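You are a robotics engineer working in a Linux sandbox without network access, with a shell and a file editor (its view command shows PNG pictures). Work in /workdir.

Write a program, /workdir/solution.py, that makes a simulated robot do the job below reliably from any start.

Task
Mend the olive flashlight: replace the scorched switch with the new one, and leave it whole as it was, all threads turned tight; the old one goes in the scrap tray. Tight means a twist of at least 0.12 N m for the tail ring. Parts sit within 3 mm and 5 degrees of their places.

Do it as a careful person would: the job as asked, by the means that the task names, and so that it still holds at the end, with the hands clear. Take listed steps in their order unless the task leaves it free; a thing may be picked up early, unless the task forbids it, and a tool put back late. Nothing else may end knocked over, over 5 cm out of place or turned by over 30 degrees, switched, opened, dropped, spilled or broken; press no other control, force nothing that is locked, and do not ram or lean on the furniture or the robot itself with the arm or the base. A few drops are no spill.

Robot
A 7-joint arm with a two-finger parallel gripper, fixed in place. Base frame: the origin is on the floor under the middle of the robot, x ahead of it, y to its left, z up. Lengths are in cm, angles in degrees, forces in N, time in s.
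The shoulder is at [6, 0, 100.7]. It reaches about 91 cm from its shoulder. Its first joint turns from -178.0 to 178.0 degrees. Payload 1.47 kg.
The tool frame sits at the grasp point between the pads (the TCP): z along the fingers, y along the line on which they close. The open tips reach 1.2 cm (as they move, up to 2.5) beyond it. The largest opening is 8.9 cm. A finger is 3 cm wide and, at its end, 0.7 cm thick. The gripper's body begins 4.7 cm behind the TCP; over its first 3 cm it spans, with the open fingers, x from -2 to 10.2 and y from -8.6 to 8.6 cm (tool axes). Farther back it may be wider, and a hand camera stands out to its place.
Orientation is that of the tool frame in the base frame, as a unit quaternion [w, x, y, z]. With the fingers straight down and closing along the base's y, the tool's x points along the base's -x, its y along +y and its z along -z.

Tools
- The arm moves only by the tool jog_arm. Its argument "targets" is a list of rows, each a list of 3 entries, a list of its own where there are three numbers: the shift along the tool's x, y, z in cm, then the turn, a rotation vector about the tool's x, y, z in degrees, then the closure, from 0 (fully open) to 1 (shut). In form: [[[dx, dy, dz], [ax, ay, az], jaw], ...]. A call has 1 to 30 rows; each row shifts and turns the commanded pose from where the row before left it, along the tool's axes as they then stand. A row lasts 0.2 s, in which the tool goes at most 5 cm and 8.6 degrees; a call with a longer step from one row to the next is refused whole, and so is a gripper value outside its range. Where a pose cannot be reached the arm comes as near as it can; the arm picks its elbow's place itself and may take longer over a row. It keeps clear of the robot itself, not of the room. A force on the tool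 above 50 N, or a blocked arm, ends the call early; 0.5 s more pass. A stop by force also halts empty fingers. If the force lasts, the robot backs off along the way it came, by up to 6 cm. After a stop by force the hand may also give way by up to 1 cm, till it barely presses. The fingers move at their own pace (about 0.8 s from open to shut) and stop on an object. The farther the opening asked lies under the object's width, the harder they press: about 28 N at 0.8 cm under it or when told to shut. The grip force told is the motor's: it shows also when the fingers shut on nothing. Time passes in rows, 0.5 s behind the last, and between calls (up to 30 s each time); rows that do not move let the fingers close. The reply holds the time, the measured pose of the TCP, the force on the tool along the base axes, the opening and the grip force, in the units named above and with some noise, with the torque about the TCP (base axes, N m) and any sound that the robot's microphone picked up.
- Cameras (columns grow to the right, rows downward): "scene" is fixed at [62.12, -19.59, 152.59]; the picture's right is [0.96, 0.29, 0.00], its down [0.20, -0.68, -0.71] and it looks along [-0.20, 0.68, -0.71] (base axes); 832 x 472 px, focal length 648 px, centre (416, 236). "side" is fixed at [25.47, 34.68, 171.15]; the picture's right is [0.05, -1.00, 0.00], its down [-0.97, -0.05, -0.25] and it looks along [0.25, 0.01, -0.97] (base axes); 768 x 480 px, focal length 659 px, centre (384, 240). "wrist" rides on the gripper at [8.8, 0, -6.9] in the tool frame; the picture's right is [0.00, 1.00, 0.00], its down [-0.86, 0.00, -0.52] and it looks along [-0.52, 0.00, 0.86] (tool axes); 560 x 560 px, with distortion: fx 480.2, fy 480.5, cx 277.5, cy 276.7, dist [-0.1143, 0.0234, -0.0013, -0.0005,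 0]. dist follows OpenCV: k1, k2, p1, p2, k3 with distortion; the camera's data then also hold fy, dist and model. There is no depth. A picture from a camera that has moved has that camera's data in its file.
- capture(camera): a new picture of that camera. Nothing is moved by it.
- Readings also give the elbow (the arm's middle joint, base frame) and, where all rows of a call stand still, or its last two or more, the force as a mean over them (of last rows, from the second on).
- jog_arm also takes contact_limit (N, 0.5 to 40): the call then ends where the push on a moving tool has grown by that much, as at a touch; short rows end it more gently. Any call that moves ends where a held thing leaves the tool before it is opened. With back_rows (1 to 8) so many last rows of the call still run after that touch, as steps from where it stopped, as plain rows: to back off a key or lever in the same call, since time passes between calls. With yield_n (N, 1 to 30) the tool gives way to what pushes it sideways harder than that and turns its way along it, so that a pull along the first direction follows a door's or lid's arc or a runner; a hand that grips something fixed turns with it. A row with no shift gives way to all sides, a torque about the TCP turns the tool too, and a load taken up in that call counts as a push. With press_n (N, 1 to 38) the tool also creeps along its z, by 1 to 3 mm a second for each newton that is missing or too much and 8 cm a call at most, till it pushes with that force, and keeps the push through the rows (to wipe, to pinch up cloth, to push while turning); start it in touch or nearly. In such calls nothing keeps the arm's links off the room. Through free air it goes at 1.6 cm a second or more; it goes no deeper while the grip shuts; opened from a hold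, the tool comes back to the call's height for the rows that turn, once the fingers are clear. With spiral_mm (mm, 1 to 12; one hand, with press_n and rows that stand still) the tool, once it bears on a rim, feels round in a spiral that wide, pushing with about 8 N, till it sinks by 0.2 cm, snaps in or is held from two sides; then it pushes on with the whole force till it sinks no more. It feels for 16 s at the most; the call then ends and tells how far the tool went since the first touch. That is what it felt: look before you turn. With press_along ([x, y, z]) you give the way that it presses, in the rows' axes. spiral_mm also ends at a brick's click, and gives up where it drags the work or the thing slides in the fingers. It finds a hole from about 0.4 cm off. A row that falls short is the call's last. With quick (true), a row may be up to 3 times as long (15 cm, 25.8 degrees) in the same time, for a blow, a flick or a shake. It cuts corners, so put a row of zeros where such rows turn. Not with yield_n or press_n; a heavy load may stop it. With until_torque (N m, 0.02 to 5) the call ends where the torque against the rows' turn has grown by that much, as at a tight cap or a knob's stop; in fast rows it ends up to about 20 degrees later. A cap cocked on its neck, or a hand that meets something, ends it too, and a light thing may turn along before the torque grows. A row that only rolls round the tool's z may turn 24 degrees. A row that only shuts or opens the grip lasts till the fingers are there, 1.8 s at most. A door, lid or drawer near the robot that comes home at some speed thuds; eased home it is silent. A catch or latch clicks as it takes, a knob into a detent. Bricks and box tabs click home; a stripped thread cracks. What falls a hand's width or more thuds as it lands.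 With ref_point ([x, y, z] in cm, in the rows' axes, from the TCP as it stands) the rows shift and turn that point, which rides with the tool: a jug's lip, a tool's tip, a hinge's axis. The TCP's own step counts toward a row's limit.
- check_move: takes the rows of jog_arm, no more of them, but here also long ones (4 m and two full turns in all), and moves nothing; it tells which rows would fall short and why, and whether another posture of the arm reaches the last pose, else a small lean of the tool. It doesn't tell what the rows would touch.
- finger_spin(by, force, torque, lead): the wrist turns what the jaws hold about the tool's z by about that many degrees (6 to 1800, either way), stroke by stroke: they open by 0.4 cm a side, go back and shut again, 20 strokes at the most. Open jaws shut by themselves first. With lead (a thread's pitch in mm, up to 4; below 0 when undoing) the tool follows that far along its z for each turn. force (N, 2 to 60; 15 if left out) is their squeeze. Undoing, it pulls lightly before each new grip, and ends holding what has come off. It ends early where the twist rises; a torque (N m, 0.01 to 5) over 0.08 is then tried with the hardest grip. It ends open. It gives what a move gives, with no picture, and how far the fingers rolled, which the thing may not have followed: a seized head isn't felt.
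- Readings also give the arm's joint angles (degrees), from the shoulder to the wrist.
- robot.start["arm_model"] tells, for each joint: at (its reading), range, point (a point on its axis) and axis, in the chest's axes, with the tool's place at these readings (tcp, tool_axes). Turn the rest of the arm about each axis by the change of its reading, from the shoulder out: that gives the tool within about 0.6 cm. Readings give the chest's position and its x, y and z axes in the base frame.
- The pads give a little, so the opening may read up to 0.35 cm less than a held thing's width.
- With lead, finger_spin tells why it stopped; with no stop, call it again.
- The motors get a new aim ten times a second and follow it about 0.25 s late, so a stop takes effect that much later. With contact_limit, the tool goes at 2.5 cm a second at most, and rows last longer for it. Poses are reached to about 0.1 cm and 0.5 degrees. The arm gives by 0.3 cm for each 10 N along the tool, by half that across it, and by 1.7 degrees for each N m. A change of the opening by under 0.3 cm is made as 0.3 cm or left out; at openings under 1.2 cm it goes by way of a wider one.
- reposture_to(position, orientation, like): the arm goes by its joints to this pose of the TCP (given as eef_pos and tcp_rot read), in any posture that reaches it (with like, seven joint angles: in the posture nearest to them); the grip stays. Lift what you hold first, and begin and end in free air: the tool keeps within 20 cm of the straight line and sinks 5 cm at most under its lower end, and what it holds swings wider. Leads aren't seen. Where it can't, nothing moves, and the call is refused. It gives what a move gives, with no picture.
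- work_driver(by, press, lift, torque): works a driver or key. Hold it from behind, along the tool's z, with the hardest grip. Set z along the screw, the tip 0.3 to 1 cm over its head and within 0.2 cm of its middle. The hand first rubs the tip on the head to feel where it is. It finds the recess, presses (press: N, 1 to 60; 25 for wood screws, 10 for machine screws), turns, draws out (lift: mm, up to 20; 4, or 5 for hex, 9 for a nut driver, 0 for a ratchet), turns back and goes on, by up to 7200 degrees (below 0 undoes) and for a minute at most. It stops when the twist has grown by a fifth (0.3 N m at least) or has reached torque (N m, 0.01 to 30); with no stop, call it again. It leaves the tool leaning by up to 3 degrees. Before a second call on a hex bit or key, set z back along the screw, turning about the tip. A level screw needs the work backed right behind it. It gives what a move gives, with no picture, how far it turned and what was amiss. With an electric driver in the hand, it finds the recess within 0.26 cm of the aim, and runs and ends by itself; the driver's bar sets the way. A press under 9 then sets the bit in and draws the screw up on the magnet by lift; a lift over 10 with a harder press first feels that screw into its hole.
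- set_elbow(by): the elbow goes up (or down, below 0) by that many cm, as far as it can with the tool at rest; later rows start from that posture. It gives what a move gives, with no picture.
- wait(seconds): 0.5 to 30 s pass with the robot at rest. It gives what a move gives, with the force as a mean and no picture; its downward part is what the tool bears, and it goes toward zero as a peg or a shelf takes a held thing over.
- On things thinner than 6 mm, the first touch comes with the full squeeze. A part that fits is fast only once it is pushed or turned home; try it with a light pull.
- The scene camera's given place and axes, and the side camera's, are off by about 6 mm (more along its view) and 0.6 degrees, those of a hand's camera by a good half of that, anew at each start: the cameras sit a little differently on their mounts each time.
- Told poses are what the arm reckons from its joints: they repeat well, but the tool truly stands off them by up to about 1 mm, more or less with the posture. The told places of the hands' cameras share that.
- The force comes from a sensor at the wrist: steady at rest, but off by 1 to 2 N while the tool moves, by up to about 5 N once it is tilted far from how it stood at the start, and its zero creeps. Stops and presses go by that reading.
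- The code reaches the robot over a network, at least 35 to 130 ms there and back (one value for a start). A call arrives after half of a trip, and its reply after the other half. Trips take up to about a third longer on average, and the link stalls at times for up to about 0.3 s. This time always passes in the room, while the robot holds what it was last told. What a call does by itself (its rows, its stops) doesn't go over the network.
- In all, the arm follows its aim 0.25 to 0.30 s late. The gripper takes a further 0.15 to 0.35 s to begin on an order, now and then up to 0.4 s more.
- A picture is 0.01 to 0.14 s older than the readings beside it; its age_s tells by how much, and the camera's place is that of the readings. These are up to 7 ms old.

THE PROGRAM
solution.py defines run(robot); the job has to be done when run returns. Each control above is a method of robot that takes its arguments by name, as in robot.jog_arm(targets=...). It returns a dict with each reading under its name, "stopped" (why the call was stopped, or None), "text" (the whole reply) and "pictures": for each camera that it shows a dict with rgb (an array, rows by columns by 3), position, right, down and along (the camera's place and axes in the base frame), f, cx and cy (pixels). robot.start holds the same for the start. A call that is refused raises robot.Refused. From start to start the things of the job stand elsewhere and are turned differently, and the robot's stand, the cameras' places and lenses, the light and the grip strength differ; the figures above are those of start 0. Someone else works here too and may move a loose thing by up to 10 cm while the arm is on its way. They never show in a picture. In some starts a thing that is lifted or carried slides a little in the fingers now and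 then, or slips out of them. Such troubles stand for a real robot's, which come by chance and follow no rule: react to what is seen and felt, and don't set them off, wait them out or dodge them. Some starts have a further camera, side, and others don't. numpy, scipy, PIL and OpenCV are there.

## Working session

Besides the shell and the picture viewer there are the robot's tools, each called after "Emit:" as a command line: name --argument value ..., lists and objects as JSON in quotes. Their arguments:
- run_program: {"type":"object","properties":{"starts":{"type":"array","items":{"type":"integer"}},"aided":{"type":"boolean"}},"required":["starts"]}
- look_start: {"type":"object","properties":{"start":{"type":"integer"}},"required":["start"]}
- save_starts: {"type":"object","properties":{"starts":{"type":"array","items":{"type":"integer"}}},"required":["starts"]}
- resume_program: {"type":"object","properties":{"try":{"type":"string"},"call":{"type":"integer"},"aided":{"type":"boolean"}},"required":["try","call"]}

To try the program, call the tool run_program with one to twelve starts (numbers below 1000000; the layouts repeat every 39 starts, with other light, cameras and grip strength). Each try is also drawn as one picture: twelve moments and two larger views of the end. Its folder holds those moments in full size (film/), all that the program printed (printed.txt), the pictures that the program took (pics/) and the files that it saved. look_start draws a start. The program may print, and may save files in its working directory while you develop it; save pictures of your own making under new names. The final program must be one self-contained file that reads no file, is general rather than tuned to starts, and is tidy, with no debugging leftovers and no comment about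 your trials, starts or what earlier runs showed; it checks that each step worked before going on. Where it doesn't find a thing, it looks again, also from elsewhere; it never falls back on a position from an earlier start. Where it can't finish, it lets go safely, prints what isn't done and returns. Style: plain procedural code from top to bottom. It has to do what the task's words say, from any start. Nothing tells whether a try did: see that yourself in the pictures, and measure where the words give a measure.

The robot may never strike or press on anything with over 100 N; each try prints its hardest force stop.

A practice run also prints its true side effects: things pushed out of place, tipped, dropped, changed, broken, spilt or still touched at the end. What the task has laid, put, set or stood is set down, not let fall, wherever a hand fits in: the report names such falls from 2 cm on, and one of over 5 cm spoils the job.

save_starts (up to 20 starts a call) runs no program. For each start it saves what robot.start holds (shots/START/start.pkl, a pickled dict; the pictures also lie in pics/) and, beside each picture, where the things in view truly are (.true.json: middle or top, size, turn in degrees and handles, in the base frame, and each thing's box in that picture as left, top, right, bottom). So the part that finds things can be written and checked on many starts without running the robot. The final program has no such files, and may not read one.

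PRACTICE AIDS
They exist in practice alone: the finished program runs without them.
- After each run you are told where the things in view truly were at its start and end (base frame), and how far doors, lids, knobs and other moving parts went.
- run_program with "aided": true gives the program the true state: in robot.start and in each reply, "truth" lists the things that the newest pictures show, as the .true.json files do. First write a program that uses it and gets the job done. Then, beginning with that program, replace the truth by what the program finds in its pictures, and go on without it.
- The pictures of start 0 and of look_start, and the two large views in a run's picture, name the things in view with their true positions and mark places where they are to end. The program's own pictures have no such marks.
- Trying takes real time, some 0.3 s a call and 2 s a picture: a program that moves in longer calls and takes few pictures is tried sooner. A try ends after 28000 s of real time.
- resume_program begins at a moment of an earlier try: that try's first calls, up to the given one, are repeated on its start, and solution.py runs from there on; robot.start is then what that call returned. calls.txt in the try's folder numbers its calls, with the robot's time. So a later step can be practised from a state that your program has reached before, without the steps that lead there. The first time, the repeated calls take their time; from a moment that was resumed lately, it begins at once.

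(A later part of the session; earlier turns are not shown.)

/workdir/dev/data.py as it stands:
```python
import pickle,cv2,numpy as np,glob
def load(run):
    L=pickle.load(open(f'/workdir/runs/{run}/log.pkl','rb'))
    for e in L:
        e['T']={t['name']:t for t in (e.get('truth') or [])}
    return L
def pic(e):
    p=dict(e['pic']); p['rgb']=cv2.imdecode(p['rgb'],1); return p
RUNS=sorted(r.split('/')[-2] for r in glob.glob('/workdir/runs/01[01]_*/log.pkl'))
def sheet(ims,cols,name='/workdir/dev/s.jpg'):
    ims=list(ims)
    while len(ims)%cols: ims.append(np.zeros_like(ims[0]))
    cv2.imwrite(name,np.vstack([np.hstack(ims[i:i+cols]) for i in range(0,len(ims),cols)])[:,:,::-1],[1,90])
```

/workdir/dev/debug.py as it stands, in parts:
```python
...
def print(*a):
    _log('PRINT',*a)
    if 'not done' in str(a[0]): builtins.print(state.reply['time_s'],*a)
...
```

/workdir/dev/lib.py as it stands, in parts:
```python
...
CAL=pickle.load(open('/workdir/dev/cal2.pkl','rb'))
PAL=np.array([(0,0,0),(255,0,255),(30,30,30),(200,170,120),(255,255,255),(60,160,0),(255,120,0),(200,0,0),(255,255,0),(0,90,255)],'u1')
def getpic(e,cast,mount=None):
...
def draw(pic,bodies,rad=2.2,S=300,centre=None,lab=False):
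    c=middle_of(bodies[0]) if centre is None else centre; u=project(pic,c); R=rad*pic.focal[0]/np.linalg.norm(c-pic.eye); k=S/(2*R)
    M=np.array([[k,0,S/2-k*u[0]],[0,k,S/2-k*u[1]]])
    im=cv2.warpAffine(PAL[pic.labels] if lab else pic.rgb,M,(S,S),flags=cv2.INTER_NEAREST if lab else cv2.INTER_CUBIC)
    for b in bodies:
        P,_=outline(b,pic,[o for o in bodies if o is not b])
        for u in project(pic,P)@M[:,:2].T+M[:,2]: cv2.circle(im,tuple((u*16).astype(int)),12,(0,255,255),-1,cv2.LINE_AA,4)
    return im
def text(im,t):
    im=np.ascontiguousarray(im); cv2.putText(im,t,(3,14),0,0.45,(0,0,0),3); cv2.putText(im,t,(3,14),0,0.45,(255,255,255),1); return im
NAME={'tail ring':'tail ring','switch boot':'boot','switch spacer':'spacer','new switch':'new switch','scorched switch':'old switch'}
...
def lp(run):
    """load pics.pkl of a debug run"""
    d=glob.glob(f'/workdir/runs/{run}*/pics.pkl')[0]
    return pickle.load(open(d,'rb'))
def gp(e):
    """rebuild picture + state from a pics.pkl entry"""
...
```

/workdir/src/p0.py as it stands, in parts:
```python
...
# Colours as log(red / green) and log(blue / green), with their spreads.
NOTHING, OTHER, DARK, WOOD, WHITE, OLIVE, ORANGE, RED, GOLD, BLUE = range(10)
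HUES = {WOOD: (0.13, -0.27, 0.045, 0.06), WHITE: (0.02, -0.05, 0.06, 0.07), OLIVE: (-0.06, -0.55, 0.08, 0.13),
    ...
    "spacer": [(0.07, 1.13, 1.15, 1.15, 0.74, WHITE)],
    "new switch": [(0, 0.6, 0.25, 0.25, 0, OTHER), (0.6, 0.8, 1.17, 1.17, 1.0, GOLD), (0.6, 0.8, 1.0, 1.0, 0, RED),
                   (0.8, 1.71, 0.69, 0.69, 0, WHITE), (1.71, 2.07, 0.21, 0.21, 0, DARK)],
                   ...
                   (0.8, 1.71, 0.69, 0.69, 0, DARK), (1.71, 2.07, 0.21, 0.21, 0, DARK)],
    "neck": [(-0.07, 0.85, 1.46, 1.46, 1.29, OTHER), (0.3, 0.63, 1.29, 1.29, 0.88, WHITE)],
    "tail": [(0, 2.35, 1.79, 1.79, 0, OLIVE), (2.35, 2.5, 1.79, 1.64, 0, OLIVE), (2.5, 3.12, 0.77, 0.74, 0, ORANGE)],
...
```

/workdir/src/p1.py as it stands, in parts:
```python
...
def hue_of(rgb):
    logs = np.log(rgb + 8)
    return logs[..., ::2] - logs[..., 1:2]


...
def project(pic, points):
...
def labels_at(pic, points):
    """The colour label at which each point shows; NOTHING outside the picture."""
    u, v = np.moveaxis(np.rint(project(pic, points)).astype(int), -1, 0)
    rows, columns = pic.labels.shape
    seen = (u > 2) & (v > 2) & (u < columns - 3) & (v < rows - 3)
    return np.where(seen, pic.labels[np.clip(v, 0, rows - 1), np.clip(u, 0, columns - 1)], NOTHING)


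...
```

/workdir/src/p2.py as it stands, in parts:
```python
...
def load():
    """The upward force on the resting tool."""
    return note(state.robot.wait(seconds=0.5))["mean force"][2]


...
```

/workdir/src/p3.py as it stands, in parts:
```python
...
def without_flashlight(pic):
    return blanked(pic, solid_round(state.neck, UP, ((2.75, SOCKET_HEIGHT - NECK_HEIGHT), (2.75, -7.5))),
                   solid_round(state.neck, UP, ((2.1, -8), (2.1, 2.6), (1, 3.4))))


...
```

```bash
cd /workdir; cat > dev/t27.py <<'EOF'
exec(open('/workdir/dev/lib.py').read())
ims=[]; cases=[]
for d in sorted(glob.glob('/workdir/runs/019*/pics.pkl')):
    P=pickle.load(open(d,'rb'))
    for i,e in enumerate(P):
        if e['cam']!='wrist' or 'mat' not in e['st']: continue
        for n,t in e['T'].items():
            if n in NAME and t['tilt']>5 and 76<t['centre'][2]<82 :
                s=e['shot']; c=np.array(t['centre']); q=(c-s['position'])@np.column_stack([s['right'],s['down'],s['along']])
                if q[2]>0 and abs(q[0]/q[2])<0.5 and -0.5<q[1]/q[2]<0.3: cases.append((d.split('/')[-2],i,n,t['tilt'],c,q[2]))
pickle.dump(cases,open('/workdir/dev/odd.pkl','wb'))
import collections; print(collections.Counter((c[2],round(c[3]/6)*6) for c in cases))
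sel=[]
for key in (('scorched switch',119),('scorched switch',143),('new switch',119)):
    cs=sorted([c for c in cases if c[2]==key[0] and abs(c[3]-key[1])<4],key=lambda c:c[5]); sel+=cs[:10:2] if len(cs)>9 else cs[:5]
for run,i,n,tilt,c,dist in sel:
    p=gp(lp(run)[i]); ims.append(text(draw(p,[],centre=c,S=200,rad=1.9),f'{run[9:]}:{i} {tilt} d{dist:.0f}'))
sheet(ims,5)
EOF
python3 dev/t27.py
```

```text
Counter({('switch boot', 180): 56, ('tail ring', 18): 41, ('scorched switch', 120): 39, ('new switch', 36): 25, ('tail ring', 162): 25, ('switch spacer', 180): 18, ('tail ring', 90): 16, ('tail ring', 12): 16, ('scorched switch', 144): 16, ('switch boot', 114): 5, ('new switch', 120): 5})
```

View /workdir/dev/s.jpg

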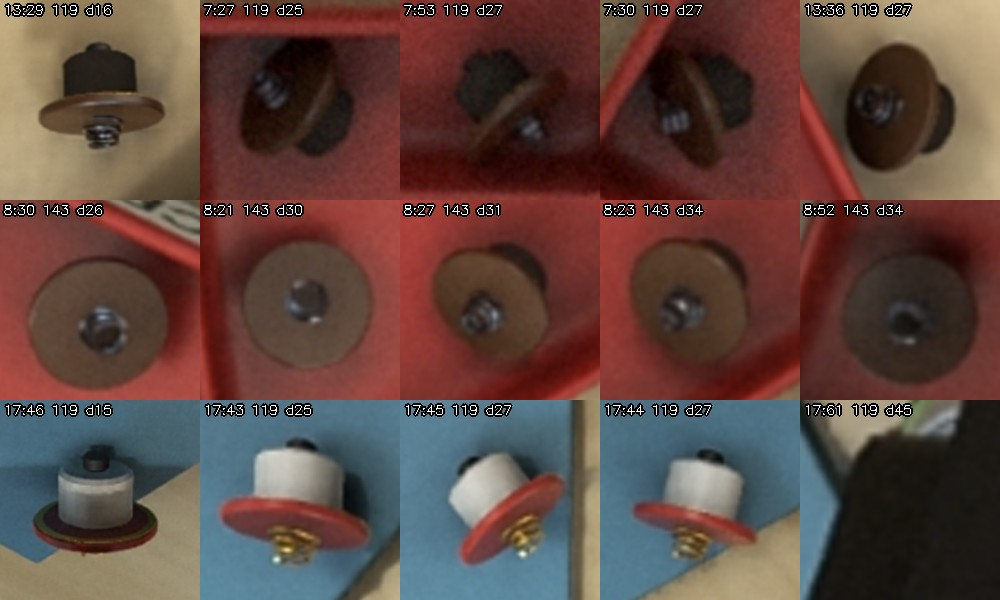

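```bash
cd /workdir; python3 - <<'EOF'
import sys; sys.path.insert(0,'dev')
s=open('src/p0.py').read()
a=s.index('    "new switch": [(0, 0.6'); b=s.index('    "neck": [')
s=s[:a]+'''    "new switch": [(0, 0.6, 0.25, 0.38, 0, GOLD), (0.6, 0.8, 1.17, 1.17, 0, RED), (0.72, 0.8, 1.14, 1.14, 0.97, GOLD),
                   (0.8, 1.71, 0.69, 0.69, 0, WHITE), (1.71, 2.07, 0.21, 0.21, 0, DARK)],
    "old switch": [(0, 0.6, 0.25, 0.38, 0, OTHER), (0.6, 0.8, 1.17, 1.17, 0, BROWN), (0.72, 0.8, 1.14, 1.14, 0.97, GOLD),
                   (0.8, 1.71, 0.69, 0.69, 0, DARK), (1.71, 2.07, 0.21, 0.21, 0, DARK)],
'''+s[b:]
s=s.replace('NOTHING, OTHER, DARK, WOOD, WHITE, OLIVE, ORANGE, RED, GOLD, BLUE = range(10)','NOTHING, OTHER, DARK, WOOD, WHITE, OLIVE, ORANGE, RED, GOLD, BLUE, BROWN = range(11)')
open('src/p0.py','w').write(s)
EOF
sed -i 's/(0,90,255)\]/(0,90,255),(110,60,20)]/' dev/lib.py
cat > dev/t28.py <<'EOF'
exec(open('/workdir/dev/lib.py').read())
cases=pickle.load(open('/workdir/dev/odd.pkl','rb')); ims=[]; cur=None
for run,i,n,tilt,c,dist in cases:
    if n!='scorched switch' or dist>36 or i%2: continue
    if run!=cur: P=lp(run); cur=run
    p=gp(P[i]); 
    if labels_at(without_flashlight(p),c)==0: continue
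    u=np.rint(project(p,c)).astype(int); R=int(1.3*480/dist); rgb=cv2.GaussianBlur(p.rgb.astype('f4'),(0,0),0.7); 
    ims+=[draw(p,[],centre=c,S=125,rad=1.9),draw(p,[],centre=c,S=125,rad=1.9,lab=True)]
    h=hue_of(rgb)-P[i]['cast']; w=np.s_[max(u[1]-R,0):u[1]+R,max(u[0]-R,0):u[0]+R]
    m=(h[w][...,0]>0.17)&(h[w][...,0]<0.6)&(h[w][...,1]<-0.15)&(rgb[w].max(2)<140)
    if m.sum()>20: print(run[4:],i,tilt,np.median(h[w][m],0),h[w][m].std(0),np.median(rgb[w][m],0),round(m.mean(),2))
sheet(ims[:40],8)
EOF
python3 dev/t28.py
```

```text
start13 28 119 [ 0.33 -0.4 ] [0.05 0.07] [66.89 45.43 28.36] 0.44
start13 30 119 [ 0.27 -0.36] [0.04 0.06] [67.04 48.91 32.46] 0.33
start13 32 119 [ 0.26 -0.35] [0.08 0.07] [59.83 43.59 28.75] 0.33
start13 34 119 [ 0.27 -0.35] [0.07 0.06] [68.67 50.05 33.28] 0.3
start13 36 119 [ 0.36 -0.39] [0.09 0.09] [53.13 35.04 21.09] 0.48
start13 38 119 [ 0.35 -0.39] [0.09 0.08] [58.76 39.19 24.46] 0.45
start7 26 119 [ 0.47 -0.31] [0.11 0.1 ] [44.42 25.87 17.1 ] 0.21
start7 30 119 [ 0.43 -0.26] [0.12 0.09] [46.64 26.76 18.36] 0.17
start7 38 119 [ 0.42 -0.27] [0.1  0.08] [39.8  23.3  14.97] 0.23
start7 40 119 [ 0.36 -0.2 ] [0.09 0.05] [34.81 21.61 15.95] 0.14
start7 44 119 [ 0.38 -0.23] [0.12 0.07] [53.01 33.24 24.67] 0.17
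start7 50 119 [ 0.47 -0.31] [0.11 0.1 ] [42.17 23.89 15.19] 0.22
start7 54 119 [ 0.38 -0.24] [0.1  0.05] [53.54 33.08 23.34] 0.16
start8 22 143 [ 0.27 -0.15] [0.12 0.  ] [95.77 68.33 55.98] 0.03
start8 30 143 [ 0.22 -0.18] [0.07 0.02] [87.64 64.9  51.35] 0.46
start8 48 143 [ 0.2  -0.16] [0.07 0.01] [60.88 45.1  35.81] 0.13
start8 52 143 [ 0.21 -0.17] [0.06 0.01] [52.35 38.63 30.18] 0.11
```

View /workdir/dev/s.jpg

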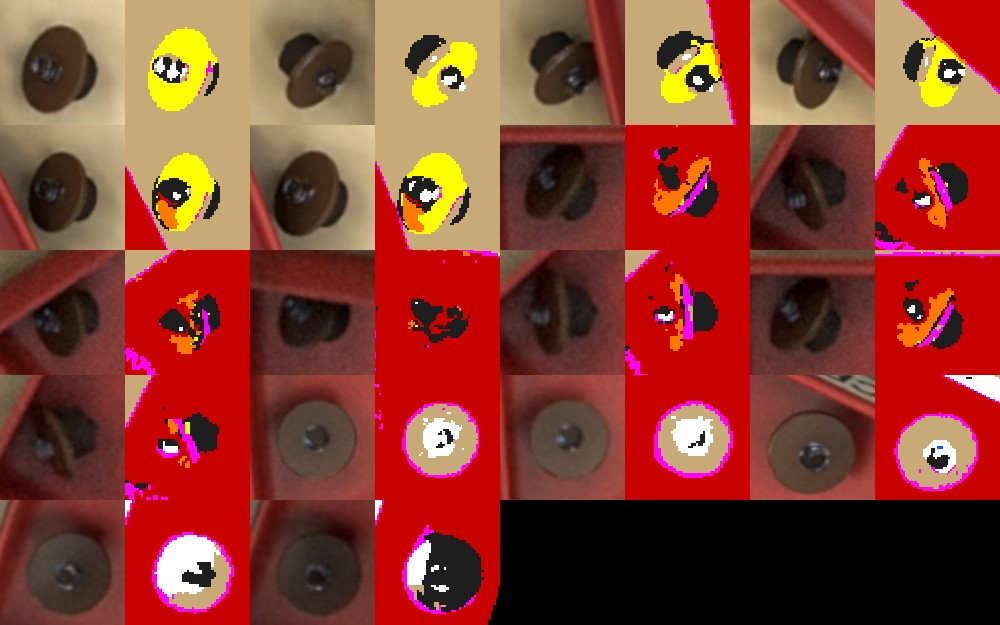

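```bash
cd /workdir && ls && ls dev src && wc -l src/*.py && cat dev/mk.sh && cat src/p0.py
```

```text
dev
log.txt
pics
runs
shots
solution.py
src
start0
dev:
ba.py
c.jpg
cal.pkl
cal2.pkl
chaos.py
col.py
crops.py
data.py
debug.py
e1.py
e2.py
e3.py
e4.py
e5.py
e6.py
e7.py
e8.py
ed.py
hand.py
lib.py
lib0.py
m0.jpg
m1.jpg
m2.jpg
m3.jpg
mk.sh
mont.py
odd.pkl
restore.py
s.jpg
sheet.py
slides.py
sum.py
t1.py
t2.py
t20.py
t21.py
t22.py
t23.py
t24.pkl
t24.py
t25.py
t26.py
t27.py
t28.py
t3.py
t4.py
t5.py
t6.py
t7.py
t8.py
vis.py
z.py

src:
p0.py
p1.py
p2.py
p3.py
p4.py
p5.py
   57 src/p0.py
  281 src/p1.py
  149 src/p2.py
  182 src/p3.py
  293 src/p4.py
  264 src/p5.py
 1226 total
cd /workdir; cat src/p[0-9].py ${1:+dev/debug.py} $2 > solution.py; python3 -c "import solution" && wc -l solution.py
"""Mends the olive flashlight: ring, boot and spacer off, switches exchanged, all put back and tightened.

Lengths are in cm. The parts are solids of revolution, so each is found by fitting its outline to pictures.
A body is (shape, foot, axis): the shape's name, the middle of its lower end and its unit axis.
"""
from types import SimpleNamespace

import cv2
import numpy as np
from scipy.spatial.transform import Rotation

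UP = np.array([0.0, 0.0, 1.0])
WIDEST = 8.9

# Colours as log(red / green) and log(blue / green), with their spreads.
NOTHING, OTHER, DARK, WOOD, WHITE, OLIVE, ORANGE, RED, GOLD, BLUE, BROWN = range(11)
HUES = {WOOD: (0.13, -0.27, 0.045, 0.06), WHITE: (0.02, -0.05, 0.06, 0.07), OLIVE: (-0.06, -0.55, 0.08, 0.13),
        ORANGE: (0.64, -0.78, 0.11, 0.19), RED: (0.83, -0.08, 0.18, 0.1), GOLD: (0.27, -0.66, 0.08, 0.13),
        BLUE: (-0.42, 0.24, 0.13, 0.1)}

# Shapes as coaxial pieces: low, high, outer radius below, outer radius above, inner radius, colour.
SHAPES = {
    "tail ring": [(0.05, 2.35, 1.79, 1.79, 1.52, OLIVE), (2.35, 2.5, 1.79, 1.64, 0.86, OLIVE)],
    "boot": [(0, 0.28, 0.68, 0.68, 0.38, ORANGE), (0.28, 0.42, 1.16, 1.16, 0, ORANGE), (0.42, 1.38, 0.79, 0.73, 0, ORANGE)],
    "spacer": [(0.07, 1.13, 1.15, 1.15, 0.74, WHITE)],
    "new switch": [(0, 0.6, 0.25, 0.38, 0, GOLD), (0.6, 0.8, 1.17, 1.17, 0, RED), (0.72, 0.8, 1.14, 1.14, 0.97, GOLD),
                   (0.8, 1.71, 0.69, 0.69, 0, WHITE), (1.71, 2.07, 0.21, 0.21, 0, DARK)],
    "old switch": [(0, 0.6, 0.25, 0.38, 0, OTHER), (0.6, 0.8, 1.17, 1.17, 0, BROWN), (0.72, 0.8, 1.14, 1.14, 0.97, GOLD),
                   (0.8, 1.71, 0.69, 0.69, 0, DARK), (1.71, 2.07, 0.21, 0.21, 0, DARK)],
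    "neck": [(-0.07, 0.85, 1.46, 1.46, 1.29, OTHER), (0.3, 0.63, 1.29, 1.29, 0.88, WHITE)],
    "tail": [(0, 2.35, 1.79, 1.79, 0, OLIVE), (2.35, 2.5, 1.79, 1.64, 0, OLIVE), (2.5, 3.12, 0.77, 0.74, 0, ORANGE)],
    "nest": [(0, 0.8, 1.0, 1.0, 0.6, WHITE)],
}

# The tilts at which a loose part can lie, and the height of its foot over the neck's when it is in its seat.
RESTS = {"tail ring": (0, 90, 180), "boot": (0, 30, 90, 115, 180), "spacer": (0, 90), "nest": (0,),
         "new switch": (0, 33, 118, 145), "old switch": (0, 33, 118, 145)}
SEATS = {"neck": 0.0, "tail": 0.0, "old switch": 0.0, "new switch": 0.0, "spacer": 0.8, "boot": 1.78, "tail ring": 0.5}

# How far over a part's foot the finger tips end, the opening that they come with, and the one that they close to.
GRIPS = {"tail ring": (0.35, 5.0, 2.8), "boot": (0.7, 3.0, 1.0), "spacer": (0.35, 3.6, 1.6),
         "old switch": (1.1, 2.8, 0.7), "new switch": (1.0, 2.8, 0.7)}
PITCH, TORQUE = 0.15, 0.25

# Heights over the bench, and the sides of the flat things on it.
NECK_HEIGHT, SOCKET_HEIGHT, PLATE_HEIGHT, MAT_HEIGHT, TRAY_FLOOR, TRAY_RIM = 11.8, 2.6, 0.8, 0.6, 0.4, 2.4
PLATE_SIDES, MAT_SIDES, TRAY_SIDES = (9.6, 9.6), (10.4, 15), (10.3, 12.3)
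CELL, CELLS = 0.25, 360

# How far from an outline its edges are sought, round by round of a fit.
FINE_SPANS = (0.15, 0.1, 0.07, 0.05)
SPANS = (0.25, 0.18, 0.12, 0.08, 0.05, 0.05)
WIDE_SPANS = (0.7, 0.6, 0.5, 0.4, 0.3, 0.2, 0.12, 0.07, 0.05)

state = SimpleNamespace()
```

```bash
cd /workdir && cat src/p1.py src/p2.py
```

```text
# ---------------------------------------------------------------- geometry

def unit(vector):
    return np.asarray(vector, float) / max(np.linalg.norm(vector), 1e-9)


def turn(rotvec):
    return Rotation.from_rotvec(rotvec).as_matrix()


def rotvec_of(rotation):
    return Rotation.from_matrix(rotation).as_rotvec()


def degrees_between(a, b):
    return np.degrees(np.arccos(np.clip(a @ b, -1, 1)))


def heading(degrees):
    return np.array([np.cos(np.radians(degrees)), np.sin(np.radians(degrees)), 0.0])


def frame_of(axis):
    side = unit(np.cross((0, 1, 0) if abs(axis[2]) > 0.9 else UP, axis))
    return np.column_stack([side, np.cross(axis, side), axis])


def length_of(shape):
    return SHAPES[shape][-1][1]


def middle_of(body):
    shape, foot, axis = body
    return foot + axis * length_of(shape) / 2


def depth_below_middle(shape, axis):
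    """How far the lowest point of a part lies under its middle."""
    corners = np.array([c for low, high, below, above, *_ in SHAPES[shape] for c in ((below, low), (above, high))])
    return np.max(corners[:, 0] * np.hypot(axis[0], axis[1]) - (corners[:, 1] - length_of(shape) / 2) * axis[2])


def tip_reach(opening):
    """How far the finger tips stand beyond the TCP."""
    return float(np.interp(opening, [0, 1.5, 3, 4, 5, 7, WIDEST], [2.42, 2.52, 2.48, 2.4, 2.28, 1.85, 1.23]))


# ---------------------------------------------------------------- pictures

def hue_of(rgb):
    logs = np.log(rgb + 8)
    return logs[..., ::2] - logs[..., 1:2]


def colour_cast(rgb):
    """A camera's colour cast, read off the wood of the bench."""
    pixels = cv2.blur(np.asarray(rgb, np.float32), (3, 3))[::4, ::4].reshape(-1, 3)
    hues = hue_of(pixels[(pixels.max(1) > 70) & (pixels.max(1) < 245)]) - (0.13, -0.255)
    cast = np.zeros(2)
    for radius in (0.2, 0.13, 0.09):
        near = np.linalg.norm(hues - cast, axis=1) < radius
        cast = np.median(hues[near], 0) if near.any() else cast
    return cast.astype(np.float32)


def read_picture(shot, cast):
    """A picture with its camera model, its colour labels and the channels in which edges are sought."""
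    rgb = cv2.GaussianBlur(np.asarray(shot["rgb"], np.float32), (0, 0), 0.7)
    hue = hue_of(rgb) - cast
    misfit = np.stack([((hue[..., 0] - r) / dr) ** 2 + ((hue[..., 1] - b) / db) ** 2 for r, b, dr, db in HUES.values()])
    labels = np.where(misfit.min(0) < 8, np.array(list(HUES))[misfit.argmin(0)], OTHER).astype(np.uint8)
    labels[(rgb.max(2) < 55) & np.isin(labels, (OTHER, WOOD, WHITE))] = DARK
    mixed = cv2.transform(rgb, np.array([[1 / 3, 1 / 3, 1 / 3], [0.9, -0.9, 0], [0.45, 0.45, -0.9]]))
    return SimpleNamespace(labels=labels, mixed=mixed, eye=np.array(shot["position"], float),
                           axes=np.column_stack([shot["right"], shot["down"], shot["along"]]),
                           focal=np.array([shot["f"], shot.get("fy", shot["f"])]),
                           centre=np.array([shot["cx"], shot["cy"]]), dist=shot.get("dist", np.zeros(5)))


def remounted(pic, mount):
    """The picture with its camera shifted and turned about the camera's own axes."""
    return SimpleNamespace(**{**vars(pic), "eye": pic.eye + pic.axes @ mount[:3], "axes": pic.axes @ turn(mount[3:])})


def project(pic, points):
    p = (points - pic.eye) @ pic.axes
    x, y = (np.clip(p[..., i] / np.maximum(p[..., 2], 0.01), -1.2, 1.2) for i in (0, 1))
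    k1, k2, p1, p2, k3 = pic.dist
    r2 = x * x + y * y
    gain = 1 + r2 * (k1 + r2 * (k2 + r2 * k3))
    u = x * gain + 2 * p1 * x * y + p2 * (r2 + 2 * x * x)
    v = y * gain + 2 * p2 * x * y + p1 * (r2 + 2 * y * y)
    return np.stack([u, v], -1) * pic.focal + pic.centre


def ray_of(pic, pixel):
    flat = cv2.undistortPoints(np.reshape((pixel - pic.centre) / pic.focal, (1, 1, 2)), np.eye(3), pic.dist)
    return unit(pic.axes @ (*flat.ravel(), 1))


def blanked(pic, *solids):
    """The picture with convex solids, each given by its corners, marked as showing nothing."""
    labels = pic.labels.copy()
    for corners in solids:
        cv2.fillConvexPoly(labels, cv2.convexHull(np.rint(project(pic, corners)).astype(np.int32)), NOTHING)
    return SimpleNamespace(**{**vars(pic), "labels": labels})


def finger_solids(place, axes, opening):
    gap, tip = opening / 2 - 0.04, tip_reach(opening) + 0.12
    return [place + np.array([(x, side * (gap + y), z) for x in (-1.55, 1.62) for y in widths
                              for z in (-4, -2, front)]) @ axes.T
            for side in (-1, 1) for widths, front in (((0, 0.95), tip), ((0, 1.5), tip - 1.3), ((0.3, 3), tip - 3))]


def solid_round(foot, axis, rims):
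    """Corners of a round solid with the given (radius, height) rims."""
    return np.array([foot + frame_of(axis) @ (radius * heading(angle) + height * UP)
                     for radius, height in rims for angle in range(0, 360, 20)])


def labels_at(pic, points):
    """The colour label at which each point shows; NOTHING outside the picture."""
    u, v = np.moveaxis(np.rint(project(pic, points)).astype(int), -1, 0)
    rows, columns = pic.labels.shape
    seen = (u > 2) & (v > 2) & (u < columns - 3) & (v < rows - 3)
    return np.where(seen, pic.labels[np.clip(v, 0, rows - 1), np.clip(u, 0, columns - 1)], NOTHING)


# ---------------------------------------------------------------- fitting shapes to pictures

def section_of(pieces):
    """A shape's half section as a raster of colours, 0.02 cm a cell, from 0.2 cm under its foot."""
    height, radius = np.mgrid[-0.19:3.4:0.02, 0.01:2:0.02]
    section = np.zeros(height.shape, np.uint8)
    for low, high, below, above, inner, colour in pieces:
        outer = np.interp(height, (low, high), (below, above))
        section[(height > low) & (height < high) & (radius > inner) & (radius < outer)] = colour
    return section


SECTIONS = {shape: section_of(pieces) for shape, pieces in SHAPES.items()}
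CORES = {shape: cv2.erode(section, np.ones((3, 3))) for shape, section in SECTIONS.items()}


def trace(body, points, eye, sections, start):
    """The colour of the body on each line from a point towards the eye, counted from start cm along it."""
    shape, foot, axis = body
    ways = (eye - points) / np.linalg.norm(eye - points, axis=1, keepdims=True)
    along = ((middle_of(body) - points) * ways).sum(1)[:, None] + np.arange(2.3, -2.3, -0.06)
    p, d = (points - foot) @ frame_of(axis), ways @ frame_of(axis)
    x, y, z = (p[:, i, None] + along * d[:, i, None] for i in range(3))
    rows, columns = sections[shape].shape
    hits = sections[shape][np.clip((z + 0.2) * 50, 0, rows - 1).astype(int),
                           np.minimum(np.hypot(x, y) * 50, columns - 1).astype(int)] * (along > start)
    return hits[np.arange(len(points)), (hits > 0).argmax(1)]


def outline(body, pic, others):
    """Points and tangents of those rims and flanks of a body that the picture can show."""
    shape, foot, axis = body
    frame = frame_of(axis)
    eye = (pic.eye - foot) @ frame
    rims, rows = set(), []
    for low, high, below, above, inner, _ in SHAPES[shape]:
        rims |= {(below, low), (above, high), (inner, low), (inner, high)}
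        if np.hypot(eye[0], eye[1]) > below:
            for angle in np.arctan2(eye[1], eye[0]) + np.array([-1, 1]) * np.arccos(below / np.hypot(eye[0], eye[1])):
                rows += [(below + (above - below) * (h - low) / (high - low), angle, h, 1)
                         for h in np.arange(low + 0.1, high - 0.06, 0.15)]
    for radius, height in sorted(rims):
        rows += [(radius, angle, height, 0) for angle in np.linspace(0, 2 * np.pi, int(radius * 40), endpoint=False)]
    radius, angle, height, flank = np.array(rows).T
    points = foot + np.column_stack([radius * np.cos(angle), radius * np.sin(angle), height]) @ frame.T
    tangents = np.column_stack([-np.sin(angle) * (1 - flank), np.cos(angle) * (1 - flank), flank]) @ frame.T
    seen = np.flatnonzero(labels_at(pic, points) != NOTHING)
    for screen in (body, *others):
        seen = seen[trace(screen, points[seen], pic.eye, CORES, 0.02) == NOTHING]
    cells = np.floor(project(pic, points[seen]) / pic.focal * np.linalg.norm(eye) / 0.09) @ (1, 10000)
    seen = seen[np.unique(cells, return_index=True)[1]]
    return points[seen], tangents[seen]


def nearest_edges(pic, points, tangents, span):
    """For each outline point the edge found across it within span pixels: place, normal and strength."""
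    pixels = project(pic, points)
    along = project(pic, points + 0.01 * tangents) - pixels
    along /= np.linalg.norm(along, axis=1, keepdims=True) + 1e-9
    normals = along[:, ::-1] * (1, -1)
    steps = np.arange(-np.ceil(span) - 2, np.ceil(span) + 2.1, 0.5)
    left, profile, right = (
        cv2.remap(pic.mixed, ((pixels + aside * along)[:, None] + steps[:, None] * normals[:, None]).astype(np.float32),
                  None, cv2.INTER_LINEAR, borderMode=cv2.BORDER_REPLICATE) for aside in (-1, 0, 1))
    slope = np.linalg.norm(profile[:, 2:] - profile[:, :-2], axis=2)
    before, middle, after, steps = slope[:, :-2], slope[:, 1:-1], slope[:, 2:], steps[2:-2]
    grain = (0.04 * (profile[:, 2:-2, 0] + 30)) ** 2 + ((right - left)[:, 2:-2] ** 2).sum(2)
    strength = middle ** 2 / (middle ** 2 + grain) * (middle >= before) * (middle >= after)
    best = np.arange(len(points)), (strength * np.exp(-0.5 * (steps / (0.6 * span)) ** 2)).argmax(1)
    peak = (after - before)[best] / (2 * (2 * middle - before - after)[best] + 1e-6)
    return pixels + (steps[best[1]] + 0.5 * np.clip(peak, -0.5, 0.5))[:, None] * normals, normals, strength[best]


def fit_outline(pics, body, spread, others=(), spans=SPANS):
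    """Moves a body onto the edges in the pictures.

    spread holds how far it may plausibly move: x, y, z, two tilts, and optionally six for the camera's mount.
    Returns the body, the share of its outline that lies on edges, and the correction of the mount.
    """
    shape, foot, axis = body
    middle, sides = middle_of(body), frame_of(axis)[:, :2]
    spread = np.array(spread, float)
    change = np.zeros(len(spread))

    def carry(points, by):
        return middle + by[:3] + (points - middle) @ turn(sides @ by[3:5]).T

    def seen_from(pic, by):
        return remounted(pic, by[5:]) if len(by) > 5 else pic

    def misses(by):
        return np.concatenate([((project(seen_from(pic, by), carry(points, by)) - edges) * normals).sum(1)
                               for pic, points, edges, normals, _, _ in matches])

    for span in spans:
        rotation, matches = turn(sides @ change[3:5]), []
        for pic in pics:
            view = seen_from(pic, change)
            points, tangents = outline((shape, carry(foot, change), rotation @ axis), view, others)
            if len(points) >= 12:
                pixels = max(1.5, span * pic.focal[0] / np.linalg.norm(middle - pic.eye))
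                matches.append((pic, middle + (points - middle - change[:3]) @ rotation,
                                *nearest_edges(view, points, tangents, pixels), np.full(len(points), 0.4 * pixels)))
        if not matches:
            return body, 0.0, np.zeros(6)
        strength, scale = (np.concatenate([match[i] for match in matches]) for i in (4, 5))
        miss, step = misses(change), np.zeros(len(change))
        slopes = np.column_stack([(misses(change + nudge) - miss) / 1e-4 for nudge in 1e-4 * np.eye(len(change))])
        for _ in range(4):
            weighted = slopes.T * 0.1 * strength / (1 + ((miss + slopes @ step) / scale) ** 2)
            step = -np.linalg.solve(weighted @ slopes + np.diag(spread ** -2), weighted @ miss + change / spread ** 2)
        change = change + step
    backing = strength * np.exp(-0.5 * (miss + slopes @ step) ** 2)
    around = np.concatenate([edges - edges.mean(0) for _, _, edges, *_ in matches])
    sectors = np.floor(np.arctan2(*around.T) / np.pi * 3)
    support = np.mean([np.sqrt(backing[sectors == sector].mean()) for sector in set(sectors)]) ** 2
    return (shape, carry(foot, change), turn(sides @ change[3:5]) @ axis), support, change[5:]


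def match_colours(pic, body, reach=0.0, others=()):
    """Slides a body across the view, by up to reach cm, to where its colours show best.

    Returns the shift, a score (own colours found, less those that go on outside the outline) and the share in view.
    """
    middle = middle_of(body)
    across = frame_of(unit(pic.eye - middle))[:, :2]
    half, slack = int(max(SHAPES[body[0]][0][2], 1.3) / 0.12) + 8, int(reach / 0.12)
    steps = 0.12 * np.arange(-half - slack, half + slack + 1)
    grid = middle + np.stack(np.meshgrid(steps, steps), -1) @ across.T
    seen = labels_at(pic, grid)
    for other in others:
        if (other[1] - middle) @ (pic.eye - middle) > 0:
            seen[trace(other, grid.reshape(-1, 3), pic.eye, SECTIONS, 0).reshape(seen.shape) != NOTHING] = NOTHING
    inner = grid[slack:len(steps) - slack, slack:len(steps) - slack]
    model = trace(body, inner.reshape(-1, 3), pic.eye, SECTIONS, -9).reshape(inner.shape[:2])
    border = (cv2.dilate(model, np.ones((9, 9))) > 0) & (cv2.dilate(model, np.ones((3, 3))) == 0)

    def overlap(image, template):
        return cv2.matchTemplate(image.astype(np.float32), template.astype(np.float32), cv2.TM_CCORR)

    colours = [colour for colour in np.unique(model) if colour > OTHER]
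    score = np.zeros((2 * slack + 1,) * 2)
    for colour in colours:
        inside = overlap(seen == colour, model == colour) / (overlap(seen != NOTHING, model == colour) + 3)
        outside = overlap(seen == colour, border) / (overlap(seen != NOTHING, border) + 3)
        score += (inside - outside) * np.sqrt((model == colour).sum())
    score /= sum(np.sqrt((model == colour).sum()) for colour in colours) + 1e-9
    row, column = np.unravel_index(score.argmax(), score.shape)
    shown = overlap(seen != NOTHING, model != NOTHING)[row, column] / (model != NOTHING).sum()
    return across @ (column - slack, row - slack) * 0.12, score.max(), shown


# ---------------------------------------------------------------- the arm

class Trouble(Exception):
    """The job cannot be carried on."""


class Mishap(Exception):
    """A step went wrong in a way that a fresh look and another try can mend."""


def note(reply):
    """Keeps the newest readings, and notices when the held part is gone."""
    state.reply = reply
    if state.held and (reply["opening"] < state.opening + 0.12 or "left the tool" in (reply["stopped"] or "")):
        shape = state.held[0]
        state.held, state.last_seen[shape] = None, pose()[0]
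        raise Mishap(f"the {shape} slipped from the fingers")
    return reply


def pose():
    return np.array(state.reply["eef_pos"], float), Rotation.from_quat(np.roll(state.reply["tcp_rot"], -1)).as_matrix()


def pointing(way, azimuth):
    """Tool axes with z along way, tipped there from straight down with x towards the azimuth."""
    level = np.column_stack([heading(azimuth), heading(azimuth - 90), -UP])
    return turn(unit(np.cross(-UP, way)) * np.radians(degrees_between(-UP, way))) @ level


def bearing(point):
    return np.degrees(np.arctan2(point[1] - state.shoulder[1], point[0] - state.shoulder[0]))


def roll_for(place, axes):
    """About where the last joint stands at a pose."""
    return (bearing(place - 25 * axes[:, 2]) - np.degrees(np.arctan2(axes[1, 1], axes[0, 1])) + 90) % 360 - 180


def read_arm_model(start):
    model, origin, axes = start["arm_model"], np.array(start["chest position"]), np.array(start["chest axes"])
    state.pivots = origin + np.array(model["point"] + [model["tcp"]]) @ axes
    state.hinges = np.array([unit(axis) for axis in model["axis"]]) @ axes
    state.rest, state.rest_axes = np.array(model["at"]), (np.array(model["tool_axes"]) @ axes).T
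    state.limits, state.shoulder = np.array(model["range"]), state.pivots[0]


def arm_at(joints):
    """The joints' points with the TCP last, their axes, and the tool's axes."""
    rotation, points, hinges = np.eye(3), [state.pivots[0]], []
    for i, own in enumerate(turn(state.hinges * np.radians(joints - state.rest)[:, None])):
        hinges.append(rotation @ state.hinges[i])
        rotation = rotation @ own
        points.append(points[-1] + rotation @ (state.pivots[i + 1] - state.pivots[i]))
    return np.array(points), np.array(hinges), rotation @ state.rest_axes


def joints_for(place, axes):
    """Joint angles with the elbow up that reach the pose with room to spare, or None."""
    joints = np.array([bearing(place - 25 * axes[:, 2]), 20, 0, 90, 0, 70, roll_for(place, axes)])
    free = [0, 1, 3, 4, 5, 6]
    for _ in range(25):
        points, hinges, reached = arm_at(joints)
        miss = np.r_[place - points[-1], 30 * rotvec_of(axes @ reached.T)]
        if np.linalg.norm(miss) < 0.02:
            inside = (joints > state.limits[:, 0] + 10).all() and (joints < state.limits[:, 1] - 10).all()
            return joints if inside and joints[3] > 24 and joints[5] > 12 else None
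        slopes = np.c_[np.cross(hinges, points[-1] - points[:-1]), 30 * hinges][free]
        step = np.degrees(np.linalg.solve(slopes @ slopes.T + np.eye(6), slopes @ miss))
        joints[free] += step / max(1, np.abs(step).max() / 25)
    return None


def closure():
    return float(np.clip(1 - state.opening / WIDEST, 0, 1))


def grip(opening):
    state.opening = opening
    return note(state.robot.jog_arm(targets=[[[0, 0, 0], [0, 0, 0], closure()]]))["opening"]


def move(place, axes=None, step=2.5, **limits):
    """Moves the tool in a straight line; tells whether it got there."""
    start, start_axes = pose()
    axes = start_axes if axes is None else axes
    rotvec = rotvec_of(start_axes.T @ axes)
    count = int(max(np.linalg.norm(place - start) / step, np.degrees(np.linalg.norm(rotvec)) / 8)) + 1
    rows = [[((place - start) / count @ start_axes @ turn(rotvec * i / count)).tolist(),
             np.degrees(rotvec / count).tolist(), closure()] for i in range(count)]
    for first in range(0, count, 30):
        if note(state.robot.jog_arm(targets=rows[first:first + 30], **limits))["stopped"]:
            return False
    return np.linalg.norm(pose()[0] - place) < 0.3


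def settle(place, axes):
    """Moves to a nearby pose and trims off what is left."""
    for _ in range(3):
        arrived = move(place, axes, step=1.5, contact_limit=10)
        if not arrived or np.linalg.norm(pose()[0] - place) < 0.035:
            break
    return arrived


def feel(place, force):
    """Creeps towards a place; tells whether something was touched on the way."""
    return not move(place, step=0.1, contact_limit=force)


def roll(degrees, rise=0.0):
    """Turns the tool about its own axis, clockwise as seen from above, while it rises evenly."""
    count = int(np.ceil(abs(degrees) / 20))
    rows = [[[0, 0, -rise / count], [0, 0, degrees / count], closure()]] * count
    return not note(state.robot.jog_arm(targets=rows))["stopped"]


def load():
    """The upward force on the resting tool."""
    return note(state.robot.wait(seconds=0.5))["mean force"][2]


def aloft(place):
    return np.array([place[0], place[1], max(place[2], state.neck[2] + 8.5)])


def rise():
    place = pose()[0]
    if aloft(place)[2] - place[2] > 0.5 and not move(aloft(place)):
        move(aloft(pose()[0] - 6 * heading(bearing(place))))


def travel(place, axes):
    """Goes up over the flashlight's height, across by the joints with the elbow up, and down to a pose."""
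    rise()
    joints = joints_for(aloft(place), axes)
    if joints is None:
        raise Mishap("a pose is out of reach")
    if np.abs(joints - state.reply["joint angles"]).max() > 1:
        quaternion = np.roll(Rotation.from_matrix(axes).as_quat(), 1)
        try:
            note(state.robot.reposture_to(position=aloft(place).tolist(), orientation=quaternion.tolist(),
                                          like=joints.tolist()))
        except state.robot.Refused:
            move(aloft(place), axes)
    if np.linalg.norm(pose()[0] - aloft(place)) > 1 or aloft(place)[2] > place[2] and not move(place, axes):
        raise Mishap("the arm did not get where it was sent")
```

```bash
cd /workdir && cat src/p3.py
```

```text
# ---------------------------------------------------------------- the map of the bench

def map_points(height, every=1):
    """The map's cells as points at a height over the bench."""
    steps = (np.arange(0, CELLS, every) + every / 2) * CELL
    x, y = np.meshgrid(state.corner[0] + steps, state.corner[1] + steps, indexing="ij")
    return np.stack([x, y, np.full(x.shape, state.corner[2] + height)], -1)


def cells_of(points):
    cells = np.clip(((points[..., :2] - state.corner[:2]) / CELL).astype(int), 0, CELLS - 1)
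    return cells[..., 0], cells[..., 1]


def disc(radius):
    return cv2.getStructuringElement(cv2.MORPH_ELLIPSE, (2 * round(radius / CELL) + 1,) * 2)


def distance_from(point):
    return np.linalg.norm(map_points(0)[..., :2] - point[:2], axis=-1)


def depth_in(mask):
    return cv2.distanceTransform(mask.astype(np.uint8), cv2.DIST_L2, 5) * CELL


def on_floor(point):
    return np.array([point[0], point[1], state.floor[cells_of(point)]])


def without_flashlight(pic):
    return blanked(pic, solid_round(state.neck, UP, ((2.75, SOCKET_HEIGHT - NECK_HEIGHT), (2.75, -7.5))),
                   solid_round(state.neck, UP, ((2.1, -8), (2.1, 2.6), (1, 3.4))))


def find_rectangle(pics, colour, height, sides, within=35):
    """The cells of the patch of one colour that comes nearest to the given sides, and by how much it misses them."""
    labels = np.array([labels_at(without_flashlight(pic), map_points(height)) for pic in pics])
    patches = (labels == colour).sum(0) > 0.5 * (labels != NOTHING).sum(0)
    patches = (patches & (distance_from(state.neck) < within)).astype(np.uint8)
    cells, least = np.zeros(patches.shape, np.uint8), np.inf
    for contour in cv2.findContours(cv2.morphologyEx(patches, cv2.MORPH_OPEN, disc(0.5)), cv2.RETR_EXTERNAL,
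                                    cv2.CHAIN_APPROX_SIMPLE)[0]:
        box = cv2.minAreaRect(contour)
        miss = np.abs((np.sort(box[1]) + 1) * CELL - sides).max()
        if miss < least and min(box[1]) * CELL > 3:
            cells, least = cv2.fillConvexPoly(0 * cells, np.rint(cv2.boxPoints(box)).astype(np.int32), 1), miss
    return cells > 0, least


def carve_clutter(pics):
    """Heights of what stands on the bench: each column ends where the bare bench shows through it."""
    bare = cv2.dilate((state.mat | state.tray | state.plate).astype(np.uint8), disc(1.5)) > 0
    solid, heights = np.ones((CELLS // 3,) * 2, bool), np.zeros((CELLS // 3,) * 2, np.float32)
    pics = [without_flashlight(pic) for pic in pics]
    for pic in pics:
        mottled = cv2.morphologyEx(pic.labels, cv2.MORPH_GRADIENT, np.ones((5, 5))) > 0
        pic.labels[mottled & (cv2.erode(pic.labels, np.ones((5, 5))) != NOTHING)] = OTHER
    for height in np.arange(0, 17, 1.5):
        points, clear, seen = map_points(height, 3), 0, 0
        for pic in pics:
            labels = labels_at(pic, points)
            behind = points + (points - pic.eye) * height / (pic.eye[2] - points[0, 0, 2])
            clear = clear + ((labels == WOOD) | bare[cells_of(behind)] & np.isin(labels, (WHITE, RED, BLUE)))
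            seen = seen + (labels != NOTHING)
        solid &= clear < np.clip(0.45 * seen, 1, 2)
        heights[solid] = height + 1.5
    heights = cv2.morphologyEx(heights, cv2.MORPH_OPEN, np.ones((3, 3)))
    heights[cv2.dilate(heights, np.ones((7, 7))) < 5] = 0
    heights = cv2.dilate(cv2.resize(heights, (CELLS, CELLS), interpolation=cv2.INTER_NEAREST), disc(0.75))
    return heights * (~bare & (distance_from(state.neck) > 7))


def draw_map():
    """Works out what parts can rest on, and what the hand has to keep off."""
    radius = distance_from(state.neck)
    floor = np.select([radius < 3.5, state.plate, state.tray, state.mat],
                      [SOCKET_HEIGHT, PLATE_HEIGHT, TRAY_FLOOR, MAT_HEIGHT])
    fixed = np.select([radius < 1.7, radius < 2.6, state.tray & (depth_in(state.tray) < 1)],
                      [NECK_HEIGHT + 0.9, 4.5, TRAY_RIM])
    state.floor = state.corner[2] + floor
    state.heights = state.corner[2] + np.maximum.reduce([floor, fixed, state.clutter])


def loose_things(pic, body=None):
    """The cells in which a picture shows something lying about, apart from the given body."""
    pic = without_flashlight(pic)
    if body:
        radius = max(piece[2] for piece in SHAPES[body[0]]) + 0.3
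        pic = blanked(pic, solid_round(body[1], body[2], ((radius, -0.2), (radius, length_of(body[0]) + 0.2))))
    labels = labels_at(pic, map_points(MAT_HEIGHT))
    odd = ~np.isin(labels, (NOTHING, WOOD, BLUE))
    for cells, colour in ((state.plate, WHITE), (state.tray, RED)):
        odd &= (labels != colour) | (cv2.dilate(cells.astype(np.uint8), disc(1.5)) == 0)
    odd = cv2.morphologyEx(odd.astype(np.uint8), cv2.MORPH_OPEN, np.ones((2, 2)))
    return cv2.morphologyEx(cv2.morphologyEx(odd, cv2.MORPH_CLOSE, disc(0.75)), cv2.MORPH_OPEN, disc(0.5)) > 0


# ---------------------------------------------------------------- finding things in pictures

def spot_tail(pic):
    """The ray to an orange button ringed with olive, and a rough range along it; None if none shows."""
    count, blobs, stats, centres = cv2.connectedComponentsWithStats((pic.labels == ORANGE).astype(np.uint8))
    best, found = 0.45, None
    for i in range(1, count):
        radius = np.sqrt(stats[i, cv2.CC_STAT_AREA] / np.pi) + 0.5
        around = np.rint([centres[i] + (1.45 * radius + 1) * heading(angle)[:2] for angle in range(0, 360, 10)])
        u, v = np.clip(around.astype(int), 0, np.array(blobs.shape[::-1]) - 1).T
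        share = np.mean(pic.labels[v, u] == OLIVE)
        if radius > 3 and share > best:
            best, found = share, (pic.eye, ray_of(pic, centres[i]), 0.85 * pic.focal[0] / radius)
    return found


def meeting_point(sightings):
    """The point that agrees best with some (eye, ray, rough range) sightings."""
    weights = [np.eye(3) - np.outer(ray, ray) * (1 - (8 / reach) ** 2) for _, ray, reach in sightings]
    return np.linalg.solve(sum(weights), sum(w @ (eye + ray * reach) for w, (eye, ray, reach) in zip(weights, sightings)))


def judged(pics, body, spread, others=()):
    """A body fitted to pictures, with a score from 0 to 1 for its edges and colours."""
    body, support, _ = fit_outline(pics, body, spread, others)
    _, colours, shown = match_colours(pics[-1], body, others=others)
    return (0.6 * support + 0.4 * colours) * min(1, shown / 0.85), body


def best_of(fits):
    return max(fits, key=lambda fit: fit[0])


def axes_at(tilts):
    return [UP * np.cos(np.radians(tilt)) + heading(azimuth) * np.sin(np.radians(tilt))
            for tilt in tilts for azimuth in (range(0, 360, 30) if tilt % 180 else (0,))]


def best_pose(pic, shape, ground, tilts, rise=0.12):
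    """Tries the ways in which a part can lie near a point of the ground; returns the best score and body."""
    tries = []
    for axis in axes_at(tilts):
        middle = ground + UP * depth_below_middle(shape, axis)
        shift, score, _ = match_colours(pic, (shape, middle - axis * length_of(shape) / 2, axis), 1.0)
        way = middle + shift - pic.eye
        middle = pic.eye + way * (middle[2] - pic.eye[2]) / way[2]
        tries.append((score + 0.1 * (abs(axis[2]) > 0.99), (shape, middle - axis * length_of(shape) / 2, axis)))
    tries.sort(key=lambda entry: -entry[0])
    if tries[0][0] < 0.15:
        return 0.0, tries[0][1]
    return best_of(judged([pic], body, (0.3, 0.3, rise, 0.12, 0.12)) for _, body in tries[:5])


def patches_like(pic, shape):
    """Points of the bench where a part's colours show in a patch of its size, best first."""
    points = map_points(0)
    points[..., 2] = state.floor + 0.9
    labels, radius = labels_at(pic, points), max(piece[2] for piece in SHAPES[shape])
    inner, outer = (disc(r) / disc(r).sum() for r in (radius, 2 * radius))
    response = np.zeros(labels.shape, np.float32)
    for colour in {piece[5] for piece in SHAPES[shape]} - {OTHER}:
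        mask = (labels == colour).astype(np.float32)
        response += np.maximum(cv2.filter2D(mask, -1, inner) - 1.7 * cv2.filter2D(mask, -1, outer), 0)
    response[state.clutter > 0] = 0
    found = []
    while len(found) < 6 and response.max() > 0.06:
        found.append(on_floor(points[np.unravel_index(response.argmax(), response.shape)]))
        response[distance_from(found[-1]) < 2] = 0
    return found


def find_part(pic, shape):
    """The best score and body of a part lying in view, where no other kind of thing fits better."""
    pic, best = without_flashlight(pic), (0.0, None)
    for ground in patches_like(pic, shape):
        score, body = best_pose(pic, shape, ground, RESTS[shape])
        if score > max(best[0], 0.35) and all(best_pose(pic, rival, ground, RESTS[rival])[0] < score
                                              for rival in RESTS if rival != shape):
            best = score, body
        if best[0] > 0.65:
            break
    return best
```

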